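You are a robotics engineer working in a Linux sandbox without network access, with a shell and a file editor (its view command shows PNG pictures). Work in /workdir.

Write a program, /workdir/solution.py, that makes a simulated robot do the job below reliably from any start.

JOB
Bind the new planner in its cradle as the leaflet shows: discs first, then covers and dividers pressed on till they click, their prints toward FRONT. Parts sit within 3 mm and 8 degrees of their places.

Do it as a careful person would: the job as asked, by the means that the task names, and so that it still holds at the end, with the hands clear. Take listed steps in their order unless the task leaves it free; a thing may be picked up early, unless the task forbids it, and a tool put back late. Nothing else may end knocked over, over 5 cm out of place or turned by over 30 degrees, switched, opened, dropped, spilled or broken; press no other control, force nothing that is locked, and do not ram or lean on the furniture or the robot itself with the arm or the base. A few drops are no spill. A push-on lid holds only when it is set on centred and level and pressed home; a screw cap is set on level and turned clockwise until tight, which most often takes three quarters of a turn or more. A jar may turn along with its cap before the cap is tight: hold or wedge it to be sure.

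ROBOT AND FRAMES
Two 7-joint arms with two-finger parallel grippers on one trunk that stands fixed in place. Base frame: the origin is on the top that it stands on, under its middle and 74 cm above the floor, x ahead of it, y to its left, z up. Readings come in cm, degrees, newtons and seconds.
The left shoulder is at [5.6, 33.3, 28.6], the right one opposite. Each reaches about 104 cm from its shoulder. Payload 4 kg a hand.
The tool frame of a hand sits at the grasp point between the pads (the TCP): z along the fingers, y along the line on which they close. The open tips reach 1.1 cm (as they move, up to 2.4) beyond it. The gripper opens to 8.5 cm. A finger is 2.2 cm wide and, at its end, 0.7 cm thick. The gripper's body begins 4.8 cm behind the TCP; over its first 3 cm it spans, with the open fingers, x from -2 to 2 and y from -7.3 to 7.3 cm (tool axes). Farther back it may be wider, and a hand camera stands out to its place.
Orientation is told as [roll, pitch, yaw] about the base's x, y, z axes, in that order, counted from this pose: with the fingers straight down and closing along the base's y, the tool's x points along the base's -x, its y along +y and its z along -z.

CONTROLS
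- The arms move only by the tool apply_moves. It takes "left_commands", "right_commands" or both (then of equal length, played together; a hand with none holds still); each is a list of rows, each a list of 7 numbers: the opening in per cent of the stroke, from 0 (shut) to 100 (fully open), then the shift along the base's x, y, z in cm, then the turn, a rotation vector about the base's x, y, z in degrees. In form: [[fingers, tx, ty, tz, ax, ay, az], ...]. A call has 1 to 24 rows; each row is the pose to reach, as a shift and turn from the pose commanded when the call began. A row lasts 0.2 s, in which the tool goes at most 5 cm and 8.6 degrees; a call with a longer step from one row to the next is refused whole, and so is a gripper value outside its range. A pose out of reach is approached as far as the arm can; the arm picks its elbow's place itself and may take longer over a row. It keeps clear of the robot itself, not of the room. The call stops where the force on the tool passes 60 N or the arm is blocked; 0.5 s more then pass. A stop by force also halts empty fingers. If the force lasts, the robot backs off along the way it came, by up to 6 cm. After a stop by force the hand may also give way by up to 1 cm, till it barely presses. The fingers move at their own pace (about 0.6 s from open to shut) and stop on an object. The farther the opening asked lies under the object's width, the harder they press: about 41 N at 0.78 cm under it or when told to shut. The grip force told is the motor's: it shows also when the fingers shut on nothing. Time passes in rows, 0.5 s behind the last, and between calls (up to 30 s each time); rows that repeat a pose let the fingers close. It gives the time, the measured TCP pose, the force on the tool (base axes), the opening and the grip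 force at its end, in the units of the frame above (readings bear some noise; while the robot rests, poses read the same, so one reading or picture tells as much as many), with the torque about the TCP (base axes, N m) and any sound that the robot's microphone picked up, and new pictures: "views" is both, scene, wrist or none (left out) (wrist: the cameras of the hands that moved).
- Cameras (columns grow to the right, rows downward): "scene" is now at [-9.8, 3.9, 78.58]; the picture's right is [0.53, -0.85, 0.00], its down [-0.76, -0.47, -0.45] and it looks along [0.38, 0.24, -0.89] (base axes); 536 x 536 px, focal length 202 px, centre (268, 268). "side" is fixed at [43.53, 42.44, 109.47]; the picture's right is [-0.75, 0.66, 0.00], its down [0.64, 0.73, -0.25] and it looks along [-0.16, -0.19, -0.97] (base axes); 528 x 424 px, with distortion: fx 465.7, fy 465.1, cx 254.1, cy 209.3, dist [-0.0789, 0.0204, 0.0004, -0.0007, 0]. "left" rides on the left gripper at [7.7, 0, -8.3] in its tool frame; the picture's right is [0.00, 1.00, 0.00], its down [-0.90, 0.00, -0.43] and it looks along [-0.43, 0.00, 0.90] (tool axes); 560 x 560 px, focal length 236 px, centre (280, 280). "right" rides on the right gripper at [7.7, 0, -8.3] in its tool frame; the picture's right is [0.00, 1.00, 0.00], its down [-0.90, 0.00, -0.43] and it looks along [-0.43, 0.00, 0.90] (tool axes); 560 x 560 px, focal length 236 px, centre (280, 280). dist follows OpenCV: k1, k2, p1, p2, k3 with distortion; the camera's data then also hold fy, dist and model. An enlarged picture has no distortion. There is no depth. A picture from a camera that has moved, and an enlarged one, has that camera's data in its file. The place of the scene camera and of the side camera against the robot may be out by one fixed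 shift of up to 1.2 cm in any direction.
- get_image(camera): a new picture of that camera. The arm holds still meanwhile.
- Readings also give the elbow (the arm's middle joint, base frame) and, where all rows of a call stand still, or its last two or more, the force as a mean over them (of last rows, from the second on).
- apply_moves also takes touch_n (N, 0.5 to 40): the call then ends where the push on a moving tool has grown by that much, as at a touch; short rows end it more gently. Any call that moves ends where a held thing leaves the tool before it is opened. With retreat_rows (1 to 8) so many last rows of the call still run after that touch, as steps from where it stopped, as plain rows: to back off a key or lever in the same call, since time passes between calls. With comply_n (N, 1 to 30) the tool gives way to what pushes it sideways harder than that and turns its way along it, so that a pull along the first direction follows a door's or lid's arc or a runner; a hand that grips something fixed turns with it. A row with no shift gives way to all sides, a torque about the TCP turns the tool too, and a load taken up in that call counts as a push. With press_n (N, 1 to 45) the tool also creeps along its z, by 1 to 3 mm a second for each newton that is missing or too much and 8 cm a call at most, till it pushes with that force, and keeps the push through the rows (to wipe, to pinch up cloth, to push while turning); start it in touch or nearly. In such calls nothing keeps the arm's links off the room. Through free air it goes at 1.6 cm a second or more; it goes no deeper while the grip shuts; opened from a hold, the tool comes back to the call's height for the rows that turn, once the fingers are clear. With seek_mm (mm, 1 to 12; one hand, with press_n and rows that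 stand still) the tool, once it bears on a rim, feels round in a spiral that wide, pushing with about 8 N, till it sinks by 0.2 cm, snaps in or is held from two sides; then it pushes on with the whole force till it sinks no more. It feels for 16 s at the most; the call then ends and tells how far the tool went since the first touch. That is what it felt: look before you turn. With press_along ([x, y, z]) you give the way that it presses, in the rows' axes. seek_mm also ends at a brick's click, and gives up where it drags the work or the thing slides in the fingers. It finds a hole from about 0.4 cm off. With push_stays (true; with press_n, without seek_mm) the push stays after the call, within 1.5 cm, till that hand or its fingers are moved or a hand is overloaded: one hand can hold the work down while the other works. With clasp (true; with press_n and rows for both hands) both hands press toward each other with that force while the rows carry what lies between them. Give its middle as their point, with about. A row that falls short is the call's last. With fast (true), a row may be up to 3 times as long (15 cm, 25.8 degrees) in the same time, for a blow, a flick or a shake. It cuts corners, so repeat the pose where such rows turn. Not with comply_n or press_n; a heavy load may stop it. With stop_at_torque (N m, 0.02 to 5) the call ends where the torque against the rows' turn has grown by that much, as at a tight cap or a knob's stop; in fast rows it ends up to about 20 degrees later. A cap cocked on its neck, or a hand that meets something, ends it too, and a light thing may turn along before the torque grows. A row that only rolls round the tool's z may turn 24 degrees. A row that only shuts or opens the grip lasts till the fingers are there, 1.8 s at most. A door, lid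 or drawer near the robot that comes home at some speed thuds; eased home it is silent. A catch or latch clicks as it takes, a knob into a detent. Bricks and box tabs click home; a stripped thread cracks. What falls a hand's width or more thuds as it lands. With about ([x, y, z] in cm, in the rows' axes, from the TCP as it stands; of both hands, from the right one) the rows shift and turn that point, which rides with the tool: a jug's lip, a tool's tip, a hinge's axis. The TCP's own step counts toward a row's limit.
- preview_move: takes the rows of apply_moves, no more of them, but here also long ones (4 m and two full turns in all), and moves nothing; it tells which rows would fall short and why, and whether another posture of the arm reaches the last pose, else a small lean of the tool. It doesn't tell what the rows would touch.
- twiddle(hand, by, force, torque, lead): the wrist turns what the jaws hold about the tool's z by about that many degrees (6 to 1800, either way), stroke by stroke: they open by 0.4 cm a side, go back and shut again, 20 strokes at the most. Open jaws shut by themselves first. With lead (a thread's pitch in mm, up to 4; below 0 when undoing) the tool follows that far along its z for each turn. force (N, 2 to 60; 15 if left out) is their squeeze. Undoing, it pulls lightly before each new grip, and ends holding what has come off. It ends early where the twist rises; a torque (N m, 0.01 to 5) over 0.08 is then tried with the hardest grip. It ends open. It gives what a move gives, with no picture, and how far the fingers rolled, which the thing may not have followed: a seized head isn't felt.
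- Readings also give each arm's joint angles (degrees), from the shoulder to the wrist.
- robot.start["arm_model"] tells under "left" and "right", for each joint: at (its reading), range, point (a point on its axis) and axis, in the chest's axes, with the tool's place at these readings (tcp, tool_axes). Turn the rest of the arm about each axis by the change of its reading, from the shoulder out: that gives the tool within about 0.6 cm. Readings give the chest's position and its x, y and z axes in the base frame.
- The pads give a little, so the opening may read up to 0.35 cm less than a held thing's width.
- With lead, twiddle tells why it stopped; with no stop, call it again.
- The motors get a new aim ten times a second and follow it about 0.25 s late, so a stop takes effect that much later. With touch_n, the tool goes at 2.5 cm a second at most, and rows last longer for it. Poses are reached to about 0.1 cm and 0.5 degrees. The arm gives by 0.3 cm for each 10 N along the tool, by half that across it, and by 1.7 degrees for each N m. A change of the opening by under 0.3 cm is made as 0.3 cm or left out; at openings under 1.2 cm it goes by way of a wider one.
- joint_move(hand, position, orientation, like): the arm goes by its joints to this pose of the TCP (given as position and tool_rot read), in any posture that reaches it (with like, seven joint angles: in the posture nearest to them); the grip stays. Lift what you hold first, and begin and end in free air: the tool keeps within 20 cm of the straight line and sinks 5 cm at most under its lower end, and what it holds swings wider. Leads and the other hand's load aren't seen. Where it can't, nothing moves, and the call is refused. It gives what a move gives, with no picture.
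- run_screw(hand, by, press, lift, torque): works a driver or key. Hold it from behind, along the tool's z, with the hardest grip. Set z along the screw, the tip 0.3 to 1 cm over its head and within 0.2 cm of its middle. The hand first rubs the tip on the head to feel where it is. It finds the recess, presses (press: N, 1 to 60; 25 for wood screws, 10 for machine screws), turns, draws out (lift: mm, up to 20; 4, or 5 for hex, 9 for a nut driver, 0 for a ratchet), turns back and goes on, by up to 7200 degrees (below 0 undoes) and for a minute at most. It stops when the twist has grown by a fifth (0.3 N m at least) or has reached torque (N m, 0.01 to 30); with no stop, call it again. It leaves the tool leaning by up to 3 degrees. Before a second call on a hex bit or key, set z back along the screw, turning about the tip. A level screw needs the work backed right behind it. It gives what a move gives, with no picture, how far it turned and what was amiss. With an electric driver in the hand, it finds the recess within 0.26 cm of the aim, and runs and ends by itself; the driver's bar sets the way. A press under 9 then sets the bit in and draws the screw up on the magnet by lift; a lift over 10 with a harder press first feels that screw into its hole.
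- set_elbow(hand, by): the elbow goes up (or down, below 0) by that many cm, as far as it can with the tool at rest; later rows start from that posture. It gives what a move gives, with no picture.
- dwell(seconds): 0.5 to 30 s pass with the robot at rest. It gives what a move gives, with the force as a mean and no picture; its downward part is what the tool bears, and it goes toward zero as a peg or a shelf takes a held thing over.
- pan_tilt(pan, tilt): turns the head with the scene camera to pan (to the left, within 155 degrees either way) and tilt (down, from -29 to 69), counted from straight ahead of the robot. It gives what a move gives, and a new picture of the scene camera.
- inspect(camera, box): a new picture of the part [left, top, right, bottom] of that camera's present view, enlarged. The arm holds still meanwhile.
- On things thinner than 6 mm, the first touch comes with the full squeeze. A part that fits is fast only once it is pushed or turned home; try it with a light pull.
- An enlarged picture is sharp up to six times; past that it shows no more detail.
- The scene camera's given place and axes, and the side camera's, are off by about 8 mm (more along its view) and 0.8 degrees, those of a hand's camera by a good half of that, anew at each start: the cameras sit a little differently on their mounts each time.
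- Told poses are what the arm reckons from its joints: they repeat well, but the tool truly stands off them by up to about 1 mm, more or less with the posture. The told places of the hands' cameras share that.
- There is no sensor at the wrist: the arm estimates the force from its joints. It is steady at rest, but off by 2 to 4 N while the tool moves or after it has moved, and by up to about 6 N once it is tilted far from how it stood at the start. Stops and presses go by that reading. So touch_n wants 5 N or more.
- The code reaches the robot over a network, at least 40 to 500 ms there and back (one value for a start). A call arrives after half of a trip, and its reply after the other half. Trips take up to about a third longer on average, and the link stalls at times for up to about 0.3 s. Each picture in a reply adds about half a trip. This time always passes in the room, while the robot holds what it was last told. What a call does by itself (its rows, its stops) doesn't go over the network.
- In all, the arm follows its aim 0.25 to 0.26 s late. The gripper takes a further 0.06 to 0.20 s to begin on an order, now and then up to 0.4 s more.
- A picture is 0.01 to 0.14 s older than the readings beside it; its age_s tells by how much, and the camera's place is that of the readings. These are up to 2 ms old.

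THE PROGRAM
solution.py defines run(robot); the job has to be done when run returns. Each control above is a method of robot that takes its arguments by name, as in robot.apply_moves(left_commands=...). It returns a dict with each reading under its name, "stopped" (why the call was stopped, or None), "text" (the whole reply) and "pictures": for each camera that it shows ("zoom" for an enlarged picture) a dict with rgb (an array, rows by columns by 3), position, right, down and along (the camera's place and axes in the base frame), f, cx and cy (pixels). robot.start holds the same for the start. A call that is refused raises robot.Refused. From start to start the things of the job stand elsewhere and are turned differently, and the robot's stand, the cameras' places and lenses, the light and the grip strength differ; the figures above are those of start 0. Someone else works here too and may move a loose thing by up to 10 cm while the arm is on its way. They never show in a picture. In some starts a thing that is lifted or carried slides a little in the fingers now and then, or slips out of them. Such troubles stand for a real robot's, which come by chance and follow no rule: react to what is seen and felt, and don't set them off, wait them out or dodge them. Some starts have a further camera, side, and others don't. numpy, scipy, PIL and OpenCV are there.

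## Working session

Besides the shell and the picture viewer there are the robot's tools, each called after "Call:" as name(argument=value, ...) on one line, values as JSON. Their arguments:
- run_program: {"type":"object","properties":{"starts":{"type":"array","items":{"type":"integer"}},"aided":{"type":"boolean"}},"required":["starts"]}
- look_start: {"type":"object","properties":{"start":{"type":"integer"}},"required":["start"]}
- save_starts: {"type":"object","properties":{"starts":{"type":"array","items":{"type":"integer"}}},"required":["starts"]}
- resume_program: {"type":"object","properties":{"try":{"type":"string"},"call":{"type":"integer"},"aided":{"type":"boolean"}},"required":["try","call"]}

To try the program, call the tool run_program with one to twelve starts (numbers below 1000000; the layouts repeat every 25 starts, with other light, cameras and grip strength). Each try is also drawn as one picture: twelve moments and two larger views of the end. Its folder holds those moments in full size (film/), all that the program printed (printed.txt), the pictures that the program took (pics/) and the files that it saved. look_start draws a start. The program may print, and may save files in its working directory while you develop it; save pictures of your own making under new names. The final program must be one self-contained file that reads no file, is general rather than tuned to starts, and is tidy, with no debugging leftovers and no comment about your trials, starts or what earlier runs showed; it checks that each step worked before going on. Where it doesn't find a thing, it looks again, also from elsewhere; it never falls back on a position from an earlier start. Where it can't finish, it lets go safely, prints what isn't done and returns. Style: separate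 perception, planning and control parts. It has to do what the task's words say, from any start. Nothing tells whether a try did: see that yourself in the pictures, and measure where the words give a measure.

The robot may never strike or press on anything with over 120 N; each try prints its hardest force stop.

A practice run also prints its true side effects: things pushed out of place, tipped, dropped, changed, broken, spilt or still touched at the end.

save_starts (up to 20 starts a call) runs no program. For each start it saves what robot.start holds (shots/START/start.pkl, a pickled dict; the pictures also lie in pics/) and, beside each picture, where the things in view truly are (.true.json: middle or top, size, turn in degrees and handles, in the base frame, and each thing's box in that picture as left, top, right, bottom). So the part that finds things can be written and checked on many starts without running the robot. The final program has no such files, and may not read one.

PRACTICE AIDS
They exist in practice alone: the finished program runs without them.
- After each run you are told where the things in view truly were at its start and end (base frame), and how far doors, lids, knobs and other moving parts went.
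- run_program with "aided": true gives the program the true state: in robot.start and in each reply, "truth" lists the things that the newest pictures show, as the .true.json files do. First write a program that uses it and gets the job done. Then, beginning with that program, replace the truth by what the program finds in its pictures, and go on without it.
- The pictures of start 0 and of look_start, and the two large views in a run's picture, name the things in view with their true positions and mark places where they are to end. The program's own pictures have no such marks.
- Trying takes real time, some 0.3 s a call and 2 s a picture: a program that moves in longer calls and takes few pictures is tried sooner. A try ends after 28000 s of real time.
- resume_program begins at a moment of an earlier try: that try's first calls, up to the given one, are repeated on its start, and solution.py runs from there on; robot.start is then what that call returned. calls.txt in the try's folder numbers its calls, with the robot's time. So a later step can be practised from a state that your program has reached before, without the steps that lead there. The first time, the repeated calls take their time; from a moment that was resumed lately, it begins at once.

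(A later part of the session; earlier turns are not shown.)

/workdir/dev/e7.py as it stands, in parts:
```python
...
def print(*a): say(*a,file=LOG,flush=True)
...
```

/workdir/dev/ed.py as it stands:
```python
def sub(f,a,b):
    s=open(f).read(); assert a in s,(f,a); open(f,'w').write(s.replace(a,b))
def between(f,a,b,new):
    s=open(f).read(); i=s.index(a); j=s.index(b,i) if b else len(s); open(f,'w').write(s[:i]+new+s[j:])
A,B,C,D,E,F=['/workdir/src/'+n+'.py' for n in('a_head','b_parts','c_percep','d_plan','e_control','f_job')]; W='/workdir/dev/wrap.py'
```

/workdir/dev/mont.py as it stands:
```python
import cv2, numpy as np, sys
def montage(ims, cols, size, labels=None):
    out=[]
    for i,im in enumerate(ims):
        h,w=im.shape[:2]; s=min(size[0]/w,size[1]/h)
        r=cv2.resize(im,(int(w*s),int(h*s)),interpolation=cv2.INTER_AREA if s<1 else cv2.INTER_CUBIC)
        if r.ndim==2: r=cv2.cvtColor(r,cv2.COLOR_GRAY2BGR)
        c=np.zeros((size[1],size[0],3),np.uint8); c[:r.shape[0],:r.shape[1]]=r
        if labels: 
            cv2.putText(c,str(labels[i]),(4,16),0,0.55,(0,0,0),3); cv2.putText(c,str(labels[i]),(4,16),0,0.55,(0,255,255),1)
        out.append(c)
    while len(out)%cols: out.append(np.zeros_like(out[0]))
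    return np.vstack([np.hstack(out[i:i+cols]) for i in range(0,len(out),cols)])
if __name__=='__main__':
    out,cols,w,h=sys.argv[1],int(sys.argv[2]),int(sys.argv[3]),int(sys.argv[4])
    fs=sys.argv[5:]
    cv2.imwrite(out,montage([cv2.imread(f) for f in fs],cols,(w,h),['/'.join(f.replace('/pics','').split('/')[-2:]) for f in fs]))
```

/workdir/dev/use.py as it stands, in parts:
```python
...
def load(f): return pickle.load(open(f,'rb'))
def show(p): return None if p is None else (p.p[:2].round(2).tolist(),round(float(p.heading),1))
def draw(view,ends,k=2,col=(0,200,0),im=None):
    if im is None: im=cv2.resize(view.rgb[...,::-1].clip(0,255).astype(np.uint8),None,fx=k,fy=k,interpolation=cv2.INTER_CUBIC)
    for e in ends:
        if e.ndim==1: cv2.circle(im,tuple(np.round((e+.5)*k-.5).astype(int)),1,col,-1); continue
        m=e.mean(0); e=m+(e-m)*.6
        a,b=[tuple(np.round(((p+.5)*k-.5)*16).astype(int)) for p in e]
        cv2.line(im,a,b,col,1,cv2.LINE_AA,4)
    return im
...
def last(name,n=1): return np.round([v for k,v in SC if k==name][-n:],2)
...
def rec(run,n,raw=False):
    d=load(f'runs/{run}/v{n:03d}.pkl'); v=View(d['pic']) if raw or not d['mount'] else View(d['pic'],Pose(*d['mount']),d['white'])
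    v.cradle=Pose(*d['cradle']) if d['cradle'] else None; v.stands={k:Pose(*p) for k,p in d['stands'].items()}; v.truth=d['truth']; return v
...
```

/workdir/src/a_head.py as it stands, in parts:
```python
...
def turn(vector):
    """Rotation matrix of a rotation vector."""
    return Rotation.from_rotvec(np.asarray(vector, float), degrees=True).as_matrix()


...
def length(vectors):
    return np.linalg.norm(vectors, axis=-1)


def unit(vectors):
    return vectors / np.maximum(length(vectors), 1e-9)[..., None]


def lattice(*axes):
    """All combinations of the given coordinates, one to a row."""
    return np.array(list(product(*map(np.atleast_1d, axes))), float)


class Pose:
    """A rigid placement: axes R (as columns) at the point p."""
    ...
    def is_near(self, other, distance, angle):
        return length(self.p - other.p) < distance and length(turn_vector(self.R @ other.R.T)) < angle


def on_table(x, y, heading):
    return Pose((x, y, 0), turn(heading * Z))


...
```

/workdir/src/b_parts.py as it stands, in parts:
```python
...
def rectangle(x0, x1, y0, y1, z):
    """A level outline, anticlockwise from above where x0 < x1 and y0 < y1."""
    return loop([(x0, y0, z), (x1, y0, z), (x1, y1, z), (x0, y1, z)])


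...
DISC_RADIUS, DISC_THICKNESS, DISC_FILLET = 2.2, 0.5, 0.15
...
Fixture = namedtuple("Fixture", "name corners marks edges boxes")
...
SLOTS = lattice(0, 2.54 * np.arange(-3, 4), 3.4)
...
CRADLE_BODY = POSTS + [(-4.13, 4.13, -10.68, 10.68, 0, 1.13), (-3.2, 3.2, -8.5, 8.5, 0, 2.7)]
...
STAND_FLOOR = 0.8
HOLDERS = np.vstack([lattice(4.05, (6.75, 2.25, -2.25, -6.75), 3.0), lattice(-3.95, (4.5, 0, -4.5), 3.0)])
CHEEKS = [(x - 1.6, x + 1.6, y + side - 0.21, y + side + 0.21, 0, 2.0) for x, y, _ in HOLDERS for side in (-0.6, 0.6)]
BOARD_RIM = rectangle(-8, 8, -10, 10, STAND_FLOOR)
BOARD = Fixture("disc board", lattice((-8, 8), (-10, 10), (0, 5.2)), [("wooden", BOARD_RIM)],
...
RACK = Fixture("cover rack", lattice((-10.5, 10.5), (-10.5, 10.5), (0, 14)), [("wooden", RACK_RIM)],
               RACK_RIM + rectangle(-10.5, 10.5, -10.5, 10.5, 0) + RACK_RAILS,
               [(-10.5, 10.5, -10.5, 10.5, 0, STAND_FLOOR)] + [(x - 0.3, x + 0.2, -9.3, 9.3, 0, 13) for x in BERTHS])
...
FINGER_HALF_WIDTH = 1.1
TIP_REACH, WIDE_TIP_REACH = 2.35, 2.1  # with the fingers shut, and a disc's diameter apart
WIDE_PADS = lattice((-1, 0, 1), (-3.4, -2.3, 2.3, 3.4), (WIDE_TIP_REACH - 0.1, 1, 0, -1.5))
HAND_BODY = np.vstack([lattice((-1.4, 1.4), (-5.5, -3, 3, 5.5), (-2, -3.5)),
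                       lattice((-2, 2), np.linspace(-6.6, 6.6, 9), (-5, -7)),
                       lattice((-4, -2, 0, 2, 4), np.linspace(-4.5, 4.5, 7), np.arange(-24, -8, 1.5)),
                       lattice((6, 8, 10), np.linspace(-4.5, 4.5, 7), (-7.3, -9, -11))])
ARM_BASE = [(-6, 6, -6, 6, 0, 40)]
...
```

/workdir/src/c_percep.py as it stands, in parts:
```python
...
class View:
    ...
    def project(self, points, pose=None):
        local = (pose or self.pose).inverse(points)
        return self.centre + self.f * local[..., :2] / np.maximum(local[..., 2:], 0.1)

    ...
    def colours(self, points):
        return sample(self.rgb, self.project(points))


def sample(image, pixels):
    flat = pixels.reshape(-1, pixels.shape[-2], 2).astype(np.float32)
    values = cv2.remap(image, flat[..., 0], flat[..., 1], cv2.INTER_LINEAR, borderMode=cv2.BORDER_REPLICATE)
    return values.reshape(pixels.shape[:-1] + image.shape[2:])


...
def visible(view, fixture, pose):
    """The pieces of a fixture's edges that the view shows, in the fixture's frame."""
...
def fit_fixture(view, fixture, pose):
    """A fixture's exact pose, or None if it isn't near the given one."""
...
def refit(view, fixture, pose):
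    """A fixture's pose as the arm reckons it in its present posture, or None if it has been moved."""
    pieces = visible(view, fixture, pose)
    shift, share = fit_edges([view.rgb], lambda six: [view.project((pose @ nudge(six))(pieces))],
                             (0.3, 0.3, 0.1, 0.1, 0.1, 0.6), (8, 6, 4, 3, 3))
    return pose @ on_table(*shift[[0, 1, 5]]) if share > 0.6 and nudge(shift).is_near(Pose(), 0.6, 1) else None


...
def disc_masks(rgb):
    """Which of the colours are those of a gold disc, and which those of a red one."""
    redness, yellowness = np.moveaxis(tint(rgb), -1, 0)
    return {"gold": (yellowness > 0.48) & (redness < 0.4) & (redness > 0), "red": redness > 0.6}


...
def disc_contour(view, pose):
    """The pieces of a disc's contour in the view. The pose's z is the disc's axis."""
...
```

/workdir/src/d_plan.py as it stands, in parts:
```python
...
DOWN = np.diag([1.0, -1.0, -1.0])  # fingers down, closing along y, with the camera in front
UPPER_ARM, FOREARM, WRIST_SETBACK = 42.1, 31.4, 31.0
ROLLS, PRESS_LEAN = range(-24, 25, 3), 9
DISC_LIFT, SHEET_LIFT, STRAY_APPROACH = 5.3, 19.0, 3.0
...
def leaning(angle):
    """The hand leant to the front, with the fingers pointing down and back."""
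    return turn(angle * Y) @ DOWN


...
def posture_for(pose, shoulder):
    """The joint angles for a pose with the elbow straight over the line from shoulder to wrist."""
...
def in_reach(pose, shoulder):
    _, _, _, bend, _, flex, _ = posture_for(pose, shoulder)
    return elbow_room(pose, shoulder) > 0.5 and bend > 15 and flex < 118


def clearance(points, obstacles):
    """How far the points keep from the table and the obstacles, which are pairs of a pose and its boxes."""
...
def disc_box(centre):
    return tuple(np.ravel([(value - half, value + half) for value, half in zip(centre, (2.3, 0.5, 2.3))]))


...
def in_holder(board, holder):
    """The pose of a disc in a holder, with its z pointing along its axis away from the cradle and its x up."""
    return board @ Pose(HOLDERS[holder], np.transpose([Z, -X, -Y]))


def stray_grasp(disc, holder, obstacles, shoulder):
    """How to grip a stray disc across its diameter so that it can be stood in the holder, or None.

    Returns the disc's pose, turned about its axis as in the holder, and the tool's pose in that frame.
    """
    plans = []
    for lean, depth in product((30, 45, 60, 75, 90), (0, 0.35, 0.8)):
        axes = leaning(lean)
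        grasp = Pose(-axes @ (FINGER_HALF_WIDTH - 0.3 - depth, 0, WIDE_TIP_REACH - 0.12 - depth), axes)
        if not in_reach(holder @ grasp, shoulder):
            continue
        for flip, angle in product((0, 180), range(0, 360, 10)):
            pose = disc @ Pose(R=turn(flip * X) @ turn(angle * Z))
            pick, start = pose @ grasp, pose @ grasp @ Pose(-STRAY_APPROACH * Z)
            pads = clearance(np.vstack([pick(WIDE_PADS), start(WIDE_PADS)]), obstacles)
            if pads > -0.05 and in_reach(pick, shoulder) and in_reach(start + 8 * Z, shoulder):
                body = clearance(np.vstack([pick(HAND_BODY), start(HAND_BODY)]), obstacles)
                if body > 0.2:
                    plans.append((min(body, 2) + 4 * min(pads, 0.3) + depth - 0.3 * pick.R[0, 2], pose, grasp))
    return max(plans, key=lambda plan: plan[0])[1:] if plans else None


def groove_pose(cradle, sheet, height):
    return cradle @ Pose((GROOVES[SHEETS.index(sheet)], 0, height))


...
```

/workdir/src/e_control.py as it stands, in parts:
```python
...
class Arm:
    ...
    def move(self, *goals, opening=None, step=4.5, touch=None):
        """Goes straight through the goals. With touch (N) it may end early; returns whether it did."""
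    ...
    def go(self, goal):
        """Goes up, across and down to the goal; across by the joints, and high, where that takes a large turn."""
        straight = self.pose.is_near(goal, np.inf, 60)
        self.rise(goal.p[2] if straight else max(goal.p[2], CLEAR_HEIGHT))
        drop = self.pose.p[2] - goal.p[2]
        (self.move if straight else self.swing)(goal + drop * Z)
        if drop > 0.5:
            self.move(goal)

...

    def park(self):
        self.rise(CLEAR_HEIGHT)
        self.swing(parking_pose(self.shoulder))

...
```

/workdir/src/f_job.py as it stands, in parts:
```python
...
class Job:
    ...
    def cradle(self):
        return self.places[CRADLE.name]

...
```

View /tmp/m.png

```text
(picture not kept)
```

```bash
cd /workdir && cat > /tmp/e.py <<'E'
exec(open('dev/ed.py').read())
between(B,'BOARD = Fixture(','BERTHS =','''BOARD = Fixture("disc board", lattice((-8, 8), (-10, 10), (0, 5.2)), [("wooden", BOARD_RIM)],
                BOARD_RIM + rectangle(-8, 8, -10, 10, 0), [(-8, 8, -10, 10, 0, STAND_FLOOR)] + CHEEKS)
''')
between(C,'def read_discs(','def disc_contour(','''def read_disc(view, place):
    """The colour of the disc that stands at a place, or None. One that lies there shows its colour beside it too."""
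    top = np.array([turn(angle * Y) @ Z for angle in range(-30, 71, 5)]) * (DISC_RADIUS - 0.2)
    masks = disc_masks(view.colours(place(top + lattice(0, (-0.2, 0, 0.2), 0)[:, None])))
    share, colour = max((mask.mean(1).max(), colour) for colour, mask in masks.items())
    drum = [turn(angle * Y) @ (0, y, DISC_RADIUS) for angle in range(0, 360, 10) for y in (-0.8, 0.8)]
    beside = cv2.convexHull(view.project(place(drum)).astype(np.float32))[:, 0]
    SPILL.append((share, disc_masks(sample(view.rgb, beside))[colour].mean()))
    return colour if share > 0.55 and disc_masks(sample(view.rgb, beside))[colour].mean() < 0.2 else None


def read_discs(view, pose, centres):
    return [read_disc(view, pose @ Pose(centre)) for centre in centres]


''')
E
python3 /tmp/e.py; cat > /tmp/a.py <<'E'
SPILL=[]
exec(open('dev/use.py').read())
out=[]
for d in sorted(glob.glob('runs/01[5689]_*')+glob.glob('runs/020_*')):
    run=d[5:]
    L=open(d+'/log.txt').read().split('\n')
    for i,l in enumerate(L):
        if 'read_discs' in l:
            n=int(L[i-2].split()[0]) if L[i-2][0].isdigit() else None
            m=re.search(r'fit_fixture <\[\s*(\S+)\s+(\S+)\s+\S+\s*\] \[\s*\S+\s+\S+\s+([-\d.]+)',L[i-1])
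            if not n or not m: continue
            try: v=rec(run,n)
            except Exception as e: continue
            pose=on_table(*map(float,m.groups())); iscr=length(pose.p-v.cradle.p)<12
            if not iscr and run[:3]=='020': pose=fit_fixture(v,BOARD,pose) or pose
            SPILL.clear(); r=read_discs(v,pose,SLOTS if iscr else HOLDERS)
            for k,(s,b) in enumerate(SPILL):
                if s>.4: out.append((b,s,run,n,k,iscr))
out.sort(reverse=True); print(len(out))
for o in out[:45]: print(np.round(o[:2],2),o[2:])
print(sorted((round(o[1],2),)+o[2:] for o in out)[:12])
E
python3 /tmp/a.py
```

```text
1224
[0.66 0.81] ('020_start16', 66, 0, np.False_)
[0.53 0.95] ('020_start9', 443, 1, np.False_)
[0.53 0.95] ('020_start9', 431, 1, np.False_)
[0.53 0.95] ('020_start9', 359, 1, np.False_)
[0.53 0.95] ('020_start9', 335, 1, np.False_)
[0.53 0.95] ('020_start9', 311, 1, np.False_)
[0.53 0.95] ('020_start9', 263, 1, np.False_)
[0.53 0.95] ('020_start9', 251, 1, np.False_)
[0.53 0.95] ('020_start9', 203, 1, np.False_)
[0.53 0.95] ('020_start9', 191, 1, np.False_)
[0.53 0.95] ('020_start9', 179, 1, np.False_)
[0.53 0.95] ('020_start9', 167, 1, np.False_)
[0.53 0.95] ('020_start9', 155, 1, np.False_)
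[0.53 0.95] ('020_start9', 143, 1, np.False_)
[0.5  0.95] ('020_start9', 419, 1, np.False_)
[0.5  0.95] ('020_start9', 407, 1, np.False_)
[0.5  0.95] ('020_start9', 395, 1, np.False_)
[0.5  0.95] ('020_start9', 383, 1, np.False_)
[0.5  0.95] ('020_start9', 371, 1, np.False_)
[0.5  0.95] ('020_start9', 347, 1, np.False_)
[0.5  0.95] ('020_start9', 323, 1, np.False_)
[0.5  0.95] ('020_start9', 299, 1, np.False_)
[0.5  0.95] ('020_start9', 287, 1, np.False_)
[0.5  0.95] ('020_start9', 275, 1, np.False_)
[0.5  0.95] ('020_start9', 239, 1, np.False_)
[0.5  0.95] ('020_start9', 227, 1, np.False_)
[0.5  0.95] ('020_start9', 215, 1, np.False_)
[0.47 0.95] ('020_start9', 131, 1, np.False_)
[0.37 0.9 ] ('020_start9', 119, 1, np.False_)
[0.34 0.81] ('020_start9', 95, 0, np.False_)
[0.32 1.  ] ('020_start9', 119, 0, np.False_)
[0.29 0.95] ('020_start9', 215, 0, np.False_)
[0.29 0.95] ('020_start9', 191, 0, np.False_)
[0.29 0.9 ] ('020_start9', 443, 0, np.False_)
[0.29 0.9 ] ('020_start9', 383, 0, np.False_)
[0.29 0.9 ] ('020_start9', 359, 0, np.False_)
[0.29 0.9 ] ('020_start9', 287, 0, np.False_)
[0.29 0.9 ] ('020_start9', 263, 0, np.False_)
[0.29 0.9 ] ('020_start9', 251, 0, np.False_)
[0.26 1.  ] ('020_start9', 131, 0, np.False_)
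[0.26 0.95] ('020_start9', 203, 0, np.False_)
[0.26 0.95] ('020_start9', 179, 0, np.False_)
[0.26 0.95] ('020_start9', 167, 0, np.False_)
[0.26 0.95] ('020_start9', 155, 0, np.False_)
[0.26 0.95] ('020_start9', 143, 0, np.False_)
[(np.float64(0.71), '015_start1', 90, 0, np.True_), (np.float64(0.71), '015_start1', 104, 0, np.True_), (np.float64(0.71), '015_start1', 118, 0, np.True_), (np.float64(0.71), '016_start0', 87, 2, np.True_), (np.float64(0.71), '016_start0', 115, 2, np.True_), (np.float64(0.71), '016_start8', 87, 2, np.True_), (np.float64(0.71), '016_start8', 101, 2, np.True_), (np.float64(0.71), '016_start8', 115, 2, np.True_), (np.float64(0.71), '016_start8', 129, 2, np.True_), (np.float64(0.71), '018_start0', 82, 2, np.True_), (np.float64(0.71), '018_start0', 98, 2, np.True_), (np.float64(0.71), '018_start0', 114, 2, np.True_)]
```

```bash
cd /workdir && sed -i "s/^for o in out\[:45\].*/for o in [o for o in out if o[2]!='020_start9'][:14]: print(np.round(o[:2],2),o[2:])\nprint(sorted(round(float(o[0]),2) for o in out if o[2]=='020_start9' and o[4]<2 and not o[5] and o[3]>90)[:10])/; /^print(sorted((round/d" /tmp/a.py; python3 /tmp/a.py
```

```text
1224
[0.66 0.81] ('020_start16', 66, 0, np.False_)
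[0.05 1.  ] ('019_start3', 24, 0, np.False_)
[0.05 1.  ] ('018_start3', 24, 0, np.False_)
[0.03 1.  ] ('019_start3', 24, 2, np.False_)
[0.03 1.  ] ('018_start8', 24, 0, np.False_)
[0.03 1.  ] ('018_start3', 120, 6, np.False_)
[0.03 1.  ] ('018_start3', 88, 6, np.False_)
[0.03 1.  ] ('018_start3', 24, 2, np.False_)
[0.03 1.  ] ('016_start8', 22, 0, np.False_)
[0. 1.] ('020_start16', 133, 5, np.True_)
[0. 1.] ('020_start16', 133, 1, np.True_)
[0. 1.] ('020_start16', 133, 0, np.True_)
[0. 1.] ('020_start16', 117, 5, np.True_)
[0. 1.] ('020_start16', 117, 1, np.True_)
[0.16, 0.26, 0.26, 0.26, 0.26, 0.26, 0.26, 0.26, 0.26, 0.26]
```

```bash
cd /workdir && cat > /tmp/e.py <<'E'
exec(open('dev/ed.py').read())
sub(C,"    SPILL.append((share, disc_masks(sample(view.rgb, beside))[colour].mean()))\n","")
sub(C,"[colour].mean() < 0.2 else None","[colour].mean() < 0.18 else None")
between(D,'def stray_grasp(','def groove_pose(','''def can_come_to(pose, start, obstacles, shoulder):
    """How much room the widely opened hand has on its way from the start to the pose; below zero if too little."""
    pads = clearance(np.vstack([pose(WIDE_PADS), start(WIDE_PADS)]), obstacles)
    if pads < -0.05 or not all(in_reach(stop, shoulder) for stop in (pose, start + 6 * Z)):
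        return -1
    body = clearance(np.vstack([pose(HAND_BODY), start(HAND_BODY)]), obstacles)
    return min(body, 2) + 4 * min(pads, 0.3) if body > 0.2 else -1


def stray_plan(disc, holders, board, obstacles, shoulder):
    """How to grip a stray disc across its diameter so that it can be stood in one of the holders, or None.

    Returns the disc's pose, turned about its axis as in the holder, the tool's pose in that frame, and the holder.
    """
    plans = []
    for lean, depth in product((30, 45, 60, 75, 90), (0, 0.35, 0.8)):
        axes = leaning(lean)
        grasp = Pose(-axes @ (FINGER_HALF_WIDTH - 0.3 - depth, 0, WIDE_TIP_REACH - 0.12 - depth), axes)
        places = {holder: in_holder(board, holder) @ grasp for holder in holders}
        room, holder = max((can_come_to(place, place, obstacles, shoulder), holder) for holder, place in places.items())
        for flip, angle in product((0, 180), range(0, 360, 10)) if room >= 0 else ():
            pose = disc @ Pose(R=turn(flip * X) @ turn(angle * Z))
            pick = pose @ grasp
            room = can_come_to(pick, pick @ Pose(-STRAY_APPROACH * Z), obstacles, shoulder)
            if room >= 0:
                plans.append((room + depth - 0.3 * pick.R[0, 2], pose, grasp, holder))
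    return max(plans, key=lambda plan: plan[0])[1:] if plans else None


''')
E
python3 /tmp/e.py; cat > /tmp/a.py <<'E'
exec(open('dev/use.py').read())
for sy,cy,by,yaw in((33.3,23,-8,0),(33.3,33,2.5,8),(-33.3,-27,-58,0),(-33.3,-32,-63,-10),(-33.3,-32,-63,10),(-33.3,-32,-72,0)):
    sh=np.array([5.6,sy,28.6]); board=on_table(22,by,yaw); cradle=on_table(18,cy,0); rack=on_table(22,cy+30,0)
    obstacles=[(cradle,CRADLE_BODY+[disc_box(c) for c in SLOTS]),(board,BOARD.boxes),(rack,RACK.boxes),(on_table(5.6,33.3,0),ARM_BASE),(on_table(5.6,-33.3,0),ARM_BASE),(Pose(),ARM_BASE)]
    print(sy,cy,by,yaw)
    for lean in(30,45,60,90):
        axes=leaning(lean);depth=0
        grasp = Pose(-axes @ (FINGER_HALF_WIDTH - 0.3 - depth, 0, WIDE_TIP_REACH - 0.12 - depth), axes)
        print(lean,[(round(float(can_come_to(in_holder(board,h)@grasp,in_holder(board,h)@grasp,obstacles,sh)),1),posture_for(in_holder(board,h)@grasp+6*Z,sh)[[3,5,6]].round().astype(int).tolist()) for h in (0,1,3,4,6)])
E
python3 /tmp/a.py; python3 - <<'E'
import pickle,glob
f=glob.glob('/workdir/shots/*/start.pkl')[0]
d=pickle.load(open(f,'rb')); print(d['arm_model']['right']['range'],d['arm_model']['left']['range'])
E
```

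```text
33.3 23 -8 0
30 [(2.6, [50, 116, -163]), (-1.0, [30, 127, -160]), (-1.0, [0, 144, -154]), (2.6, [49, 118, -170]), (-1.0, [0, 146, -163])]
45 [(3.2, [66, 98, -164]), (3.2, [52, 106, -163]), (-1.0, [0, 135, -157]), (3.2, [66, 99, -170]), (-1.0, [31, 119, -169])]
60 [(3.2, [81, 80, -163]), (3.2, [70, 86, -163]), (3.2, [41, 102, -163]), (3.2, [82, 80, -170]), (3.2, [57, 94, -170])]
90 [(3.2, [110, 41, -150]), (3.2, [103, 45, -153]), (3.2, [85, 54, -157]), (3.2, [112, 40, -162]), (3.2, [95, 49, -165])]
33.3 33 2.5 8
30 [(2.6, [78, 99, -169]), (2.6, [67, 106, -168]), (-1.0, [34, 126, -165]), (2.6, [77, 101, -175]), (2.7, [50, 118, -173])]
45 [(3.2, [90, 84, -169]), (3.2, [80, 90, -168]), (3.2, [55, 105, -167]), (3.2, [89, 85, -174]), (3.2, [66, 99, -174])]
60 [(3.2, [102, 68, -166]), (3.2, [93, 73, -167]), (3.2, [73, 85, -167]), (3.2, [102, 69, -173]), (3.2, [82, 80, -173])]
90 [(3.2, [127, 33, -149]), (3.2, [120, 36, -153]), (3.2, [105, 44, -158]), (3.2, [129, 32, -165]), (3.2, [114, 40, -168])]
-33.3 -27 -58 0
30 [(2.6, [93, 89, 168]), (2.6, [83, 95, 167]), (3.2, [60, 110, 164]), (2.6, [94, 89, 173]), (2.7, [73, 103, 171])]
45 [(3.2, [103, 75, 166]), (3.2, [94, 81, 166]), (3.2, [74, 93, 165]), (3.2, [104, 75, 172]), (3.2, [85, 87, 171])]
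60 [(3.2, [113, 61, 162]), (3.2, [105, 65, 162]), (3.2, [88, 76, 163]), (3.2, [115, 61, 169]), (3.2, [98, 71, 170])]
90 [(3.2, [133, 31, 133]), (3.2, [128, 33, 139]), (3.2, [115, 39, 148]), (3.2, [139, 28, 149]), (3.2, [125, 34, 157])]
-33.3 -32 -63 -10
30 [(2.6, [84, 93, 164]), (2.6, [74, 100, 163]), (3.2, [48, 115, 159]), (2.6, [87, 93, 169]), (2.7, [64, 107, 167])]
45 [(3.2, [95, 79, 162]), (3.2, [86, 85, 161]), (3.2, [64, 98, 160]), (3.2, [98, 79, 168]), (3.2, [78, 91, 167])]
60 [(3.2, [105, 64, 157]), (3.2, [97, 69, 158]), (3.2, [79, 80, 159]), (3.2, [109, 64, 165]), (3.2, [92, 74, 165])]
90 [(3.2, [125, 34, 129]), (3.2, [120, 37, 135]), (3.2, [107, 43, 143]), (3.2, [132, 31, 143]), (3.2, [119, 37, 151])]
-33.3 -32 -63 10
30 [(2.6, [81, 98, 170]), (2.6, [69, 105, 169]), (-1.0, [38, 124, 166]), (2.6, [79, 100, 175]), (2.7, [53, 116, 174])]
45 [(3.2, [92, 83, 169]), (3.2, [82, 89, 169]), (3.2, [58, 103, 168]), (3.2, [91, 84, 175]), (3.2, [69, 98, 175])]
60 [(3.2, [104, 67, 167]), (3.2, [95, 72, 167]), (3.2, [75, 84, 168]), (3.2, [104, 68, 174]), (3.2, [84, 79, 174])]
90 [(3.2, [129, 32, 150]), (3.2, [122, 35, 154]), (3.2, [107, 43, 159]), (3.2, [131, 32, 166]), (3.2, [115, 39, 169])]
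-33.3 -32 -72 0
30 [(2.6, [58, 111, 164]), (-1.0, [42, 120, 162]), (-1.0, [0, 144, 153]), (2.6, [58, 112, 170]), (-1.0, [8, 141, 164])]
45 [(3.2, [73, 94, 165]), (3.2, [60, 101, 164]), (-1.0, [20, 124, 160]), (3.2, [73, 95, 171]), (3.2, [44, 112, 170])]
60 [(3.2, [87, 76, 163]), (3.2, [77, 82, 163]), (3.2, [51, 96, 163]), (3.2, [88, 77, 170]), (3.2, [65, 90, 170])]
90 [(3.2, [114, 39, 148]), (3.2, [107, 43, 151]), (3.2, [90, 51, 156]), (3.2, [117, 38, 160]), (3.2, [101, 46, 164])]
[[-175.0, 175.0], [-126.0, 126.0], [-175.0, 175.0], [2.0, 145.0], [-175.0, 175.0], [-117.0, 117.0], [-175.0, 175.0]] [[-175.0, 175.0], [-126.0, 126.0], [-175.0, 175.0], [2.0, 145.0], [-175.0, 175.0], [-117.0, 117.0], [-175.0, 175.0]]
```

```bash
cd /workdir && cat > /tmp/e.py <<'E'
exec(open('dev/ed.py').read())
sub(D,"and bend > 15 and flex < 118\n",'''and bend > 15 and flex < WRIST_FLEX


def raised(pose, height, shoulder):
    """The pose at this height, with the hand leaning no more than the wrist allows there."""
    along = pose.R[:, 2]
    upright = unit(np.cross(Z, along)) * np.degrees(np.arctan2(length(along[:2]), -along[2]))
    poses = [Pose((*pose.p[:2], height), turn(share * upright) @ pose.R) for share in (0, 0.5, 1)]
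    return next((high for high in poses if posture_for(high, shoulder)[5] < WRIST_FLEX), poses[-1])
''')
sub(D,"UPPER_ARM, FOREARM, WRIST_SETBACK = 42.1, 31.4, 31.0","UPPER_ARM, FOREARM, WRIST_SETBACK, WRIST_FLEX = 42.1, 31.4, 31.0, 112")
sub(D,'''        places = {holder: in_holder(board, holder) @ grasp for holder in holders}
        room, holder = max((can_come_to(place, place, obstacles, shoulder), holder) for holder, place in places.items())
        for flip, angle in product((0, 180), range(0, 360, 10)) if room >= 0 else ():
''','''        usable = [holder for holder in holders
                  if hand_room(in_holder(board, holder) @ grasp, 0, obstacles, shoulder) > 1]
        for holder, flip, angle in product(usable[:1], (0, 180), range(0, 360, 10)):
''')
sub(D,"can_come_to(pick, pick @ Pose(-STRAY_APPROACH * Z), obstacles, shoulder)","hand_room(pick, STRAY_APPROACH, obstacles, shoulder)")
sub(D,'''def can_come_to(pose, start, obstacles, shoulder):
    """How much room the widely opened hand has on its way from the start to the pose; below zero if too little."""
''','''def hand_room(pose, approach, obstacles, shoulder):
    """How much room the widely opened hand has as it comes this far to the pose; below zero if too little."""
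    start = pose @ Pose(-approach * Z)
''')
between(E,"        drop = self.pose.p[2] - goal.p[2]","    def park(",'''        over = raised(goal, self.pose.p[2], self.shoulder)
        (self.move if straight else self.swing)(over)
        if not over.is_near(goal, 0.5, 1):
            self.move(goal)

    def rise(self, height):
        """Goes up to at least this height."""
        if height > self.pose.p[2] + 0.5:
            self.move(raised(self.pose, height, self.shoulder))

''')
E
python3 /tmp/e.py; cat > /tmp/a.py <<'E'
exec(open('dev/use.py').read())
import multiprocessing as mp
def job(a):
    sy,cy,by,yaw=a
    sh=np.array([5.6,sy,28.6]); board=on_table(22,by,yaw); cradle=on_table(18,cy,0); rack=on_table(22,cy+30,0)
    obstacles=[(cradle,CRADLE_BODY+[disc_box(c) for c in SLOTS]),(board,BOARD.boxes),(rack,RACK.boxes),(on_table(5.6,33.3,0),ARM_BASE),(on_table(5.6,-33.3,0),ARM_BASE),(Pose(),ARM_BASE)]
    rim=np.array([turn(a*Z)@X*2.2 for a in range(0,360,20)]); out=[str(a)]
    for x in np.arange(38,9,-2.):
        s=''
        for y in cy+np.arange(22,-46,-2.):
            d=Pose((x,y,.25))
            if clearance(d(rim),obstacles)<0: s+='#'; continue
            p=stray_plan(d,[3,2,1,0,6,5,4],board,obstacles,sh)
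            s+=str(p[2]) if p else '.'
        out.append(f'{x:4.0f} {s}')
    return '\n'.join(out)
t=time.time()
with mp.Pool(2) as P:
    for r in P.map(job,((33.3,23,-8,0),(33.3,33,2.5,8),(-33.3,-27,-58,0),(-33.3,-32,-63,-10))): print(r)
print(time.time()-t)
E
python3 /tmp/a.py
```

```text
(33.3, 23, -8, 0)
  38 1111111111111111111111111111111111
  36 1111111111111111111111111111111111
  34 ##11111111111111111111111111111111
  32 ###1111111111111111111##########11
  30 ###111111111111111111############1
  28 ###111111111111111111############1
  26 ###111111111111111111############1
  24 ###111###########1111############1
  22 ###11#############111############1
  20 ###..#############.11############.
  18 ###..#############.1.############.
  16 ###..#############...############.
  14 ###..#############...############.
  12 #################....1##########11
  10 ##########..11111....11....1111111
(33.3, 33, 2.5, 8)
  38 1111111111111111111111111111111111
  36 1111111111111111111111111111111111
  34 ##11111111111111111111111111111111
  32 ###11111111111111111111111######11
  30 ###111111111111111111###########11
  28 ###11111111111111111############11
  26 ###11111111111111111#############1
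  24 ###111###########111#############1
  22 ###13#############111############1
  20 ###..#############111############1
  18 ###..#############111############1
  16 ###..#############111############1
  14 ###..#############111############1
  12 ###331###########1111#######111111
  10 ##31111########.111111111111111111
(-33.3, -27, -58, 0)
  38 3333333333333333333333333333333333
  36 3333333333333333333333333333333333
  34 ##33333333333333333333333333333333
  32 ###3333333333333333333##########33
  30 ###333333333333333333############3
  28 ###333333333333333333############3
  26 ###333333333333333333############3
  24 ###333###########3333############3
  22 ###33#############333############3
  20 ###..#############333############3
  18 ###..#############333############3
  16 ###..#############333############3
  14 ###..#############333############3
  12 ###.33#############333##########33
  10 ##..333333.########333333333333333
(-33.3, -32, -63, -10)
  38 2222222222222222222222222222222222
  36 2222222222222222222222222222222222
  34 ##22222222222222222222222222222222
  32 ###2222222222222222222######222222
  30 ###2222222222222222222###########2
  28 ###222222222222222222#############
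  26 ###222222222222222222#############
  24 ###222###########2222############2
  22 ###23#############222############2
  20 ###..#############222############2
  18 ###..#############22#############2
  16 ###..#############22#############2
  14 ###..#############222###########22
  12 ###333###########222222222######22
  10 ##333332########222222222222222222
424.1568262577057
```

```bash
cd /workdir && grep -B2 "inspect .* stand_disc" runs/019_*/log.txt runs/020_*/log.txt | grep -v "^--" | cut -c1-200; cat > /tmp/a.py <<'E'
exec(open('dev/use.py').read())
ims=[]
for d in glob.glob('runs/019_*')+glob.glob('runs/020_*'):
    for l in open(d+'/log.txt'):
        m=re.match(r'(\d+) inspect \w+ stand_disc',l)
        if m:
            v=rec(d[5:],int(m[1])-1); p=v.stands['disc board']; r=refit(v,BOARD,p)
            print(d,m[1],show(p),show(r),last('fit_edges'),len(visible(v,BOARD,p)))
            ims.append(draw(v,v.project(p(visible(v,BOARD,p))),k=1))
cv2.imwrite('/tmp/m.png',np.hstack([ims[0],ims[-1]]))
E
python3 /tmp/a.py
```

```text
runs/019_start3/log.txt-153 inspect right check 
runs/019_start3/log.txt-  * refit <[ 21.94 -58.4    0.  ] [ 0.    0.   -1.21]> 0.9 ('disc board', 90, array([-0.07, -0.01, -0.05,  0.03, -0.  , -0.01]))
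runs/019_start3/log.txt:154 inspect right stand_disc 
runs/019_start3/log.txt-201 inspect right check 
runs/019_start3/log.txt-  * refit <[ 21.93 -58.35   0.  ] [ 0.   0.  -1.1]> 0.91 ('disc board', 90, array([-0.06, -0.02, -0.05,  0.02,  0.  , -0.02]))
runs/019_start3/log.txt:202 inspect right stand_disc 
runs/020_start0/log.txt-211 inspect left check 
runs/020_start0/log.txt-  * refit <[21.44 -8.24  0.  ] [0.   0.   1.24]> 0.87 ('disc board', 102, array([-0.01, -0.06, -0.06,  0.02, -0.02, -0.03]))
runs/020_start0/log.txt:212 inspect left stand_disc 
runs/020_start16/log.txt-164 inspect right check 
runs/020_start16/log.txt-  * refit <[ 21.94 -57.96   0.  ] [0.   0.   0.09]> 0.9 ('disc board', 92, array([ 0.01, -0.04, -0.03,  0.03, -0.02, -0.01]))
runs/020_start16/log.txt:165 inspect right stand_disc 
runs/019_start3 154 ([22.01, -58.39], -1.2) ([21.95, -58.3], -1.2) [0.99] 30
runs/019_start3 202 ([21.99, -58.32], -1.1) ([21.95, -58.23], -1.0) [0.99] 30
runs/020_start0 212 ([21.45, -8.18], 1.3) ([21.45, -8.18], 1.3) [0.97] 34
runs/020_start16 165 ([21.93, -57.91], 0.1) ([21.95, -57.87], 0.1) [0.98] 30
```

View /tmp/m.png

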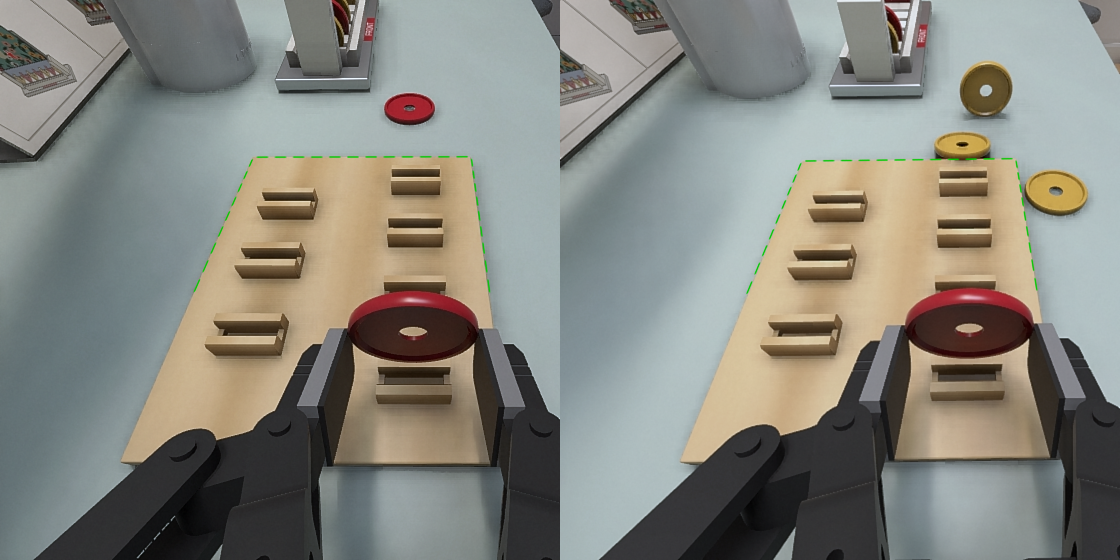

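```bash
cd /workdir && for r in 015_start1 016_start2 016_start6 016_start10 018_start5 018_start6 018_start8; do awk '/press_sheet/{p=1} /take_sheet|insert_sheet|measure /{p=0} p&&/fit_sheet/' runs/$r/log.txt | sed 's/.*> \([0-9.]*\) REL.*MOVED/\1/' | tr -s ' ' | tr '\n' ';' | sed 's/\[-\?0\. /[/g; s/ -\?0\. -\?0\. \]/]/g'; echo; done
```

```text
0.97 <[ 0. -0.08 0.1 ] [-0.16]>;0.98 <[ 0. -0.04 -0.01] [-0.16]>;0.91 <[ 0. -0.11 0.21] [-0.32]>;0.93 <[ 0. -0.06 0.1 ] [-0.29]>;0.84 <[ 0. -0.1 0.21] [-0.23]>;0.87 <[ 0. -0.07 0.08] [-0.15]>;0.95 <[ 0. -0.14 0.24] [-0.03]>;0.89 <[ 0. -0.09 0.15] [ 0.12]>;0.99 <[-0.18 0.21] [-0.12]>;0.99 <[-0.15 0.09] [-0.14]>;
0.98 <[ 0. -0.14 -0.31] [ 0.09]>;0.98 <[ 0. -0.14 -0.43] [0.06]>;0.93 <[ 0. -0.06 0.12] [-0.39]>;0.93 <[0.01 0.07] [-0.26]>;0.94 <[0.03 0.16] [-0.12]>;0.94 <[0.05 0.02] [ 0.01]>;0.95 <[0.1 0.12] [0.34]>;0.87 <[0.15 0.05] [ 0.7]>;0.96 <[0.09 0.14] [ 0.04]>;1.0 <[0.06 0.01] [ 0.12]>;
0.98 <[ 0. -0.07 0.05] [ 0.07]>;0.97 <[ 0. -0.08 -0.06] [ 0.26]>;0.9 <[ 0. -0.08 0.17] [-0.17]>;0.9 <[ 0. -0.07 0.08] [ 0.1]>;0.94 <[0.03 0.08] [0.45]>;0.86 <[ 0. -0.03 0.13] [0.27]>;0.91 <[0.07 0.15] [0.61]>;0.87 <[0.03 0.09] [ 0.57]>;0.96 <[-0.02 0.15] [ 0.14]>;0.96 <[-0.01 0.04] [0.18]>;
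0.99 <[ 0. -0.05 0.05] [ 0.04]>;0.99 <[0. 0.04] [ 0.25]>;0.9 <[0.01 0.19] [-0.12]>;0.92 <[ 0. -0.04 0.12] [-0.09]>;0.98 <[0.03 0.08] [ 0.45]>;0.89 <[0.02 0.12] [ 0.2]>;0.93 <[0.12 0.26] [0.52]>;0.88 <[0.09 0.11] [0.45]>;0.96 <[0.07 0.19] [ 0.17]>;1.0 <[0.09 0.11] [ 0.22]>;
0.99 <[0.04 0.04] [-0.27]>;0.99 <[0.02 0.01] [-0.13]>;0.9 <[-0.12 0.23] [-0.43]>;0.88 <[ 0. -0.03 0.13] [-0.17]>;0.79 <[ 0. -0.07 0.23] [-0.45]>;0.84 <[ 0. -0.02 0.11] [-0.08]>;0.96 <[ 0. -0.02 0.25] [-0.12]>;0.87 <[ 0. -0.09 0.1 ] [-0.6]>;0.91 <[ 0. -0.07 0.26] [-0.19]>;0.99 <[ 0. -0.07 0.14] [-0.16]>;
0.98 <[0. 0.2] [ 0.37]>;0.98 <[ 0. -0.05 0.07] [ 0.32]>;0.88 <[-0.08 0.3 ] [ 0.06]>;0.89 <[-0.09 0.17] [-0.01]>;0.95 <[0.07 0.2 ] [ 0.79]>;0.9 <[0.02 0.08] [ 0.81]>;0.93 <[0.1 0.27] [ 0.67]>;0.89 <[0.05 0.13] [0.56]>;0.97 <[0.06 0.06] [0.22]>;0.98 <[0.02 0.04] [0.33]>;
0.97 <[-0.02 0.1 ] [-0.25]>;0.99 <[ 0. 0.03 -0. ] [-0.11]>;0.89 <[ 0. -0.07 0.23] [-0.19]>;0.94 <[ 0. -0.03 0.11] [-0.38]>;0.9 <[-0.06 0.2 ] [-0.54]>;0.92 <[ 0. -0. 0.09] [-0.2]>;0.94 <[ 0. -0.05 0.24] [-0.06]>;0.91 <[ 0. -0.1 0.08] [-0.47]>;0.92 <[ 0. -0.13 0.24] [-0.17]>;0.99 <[ 0. -0.09 0.13] [-0.14]>;
```

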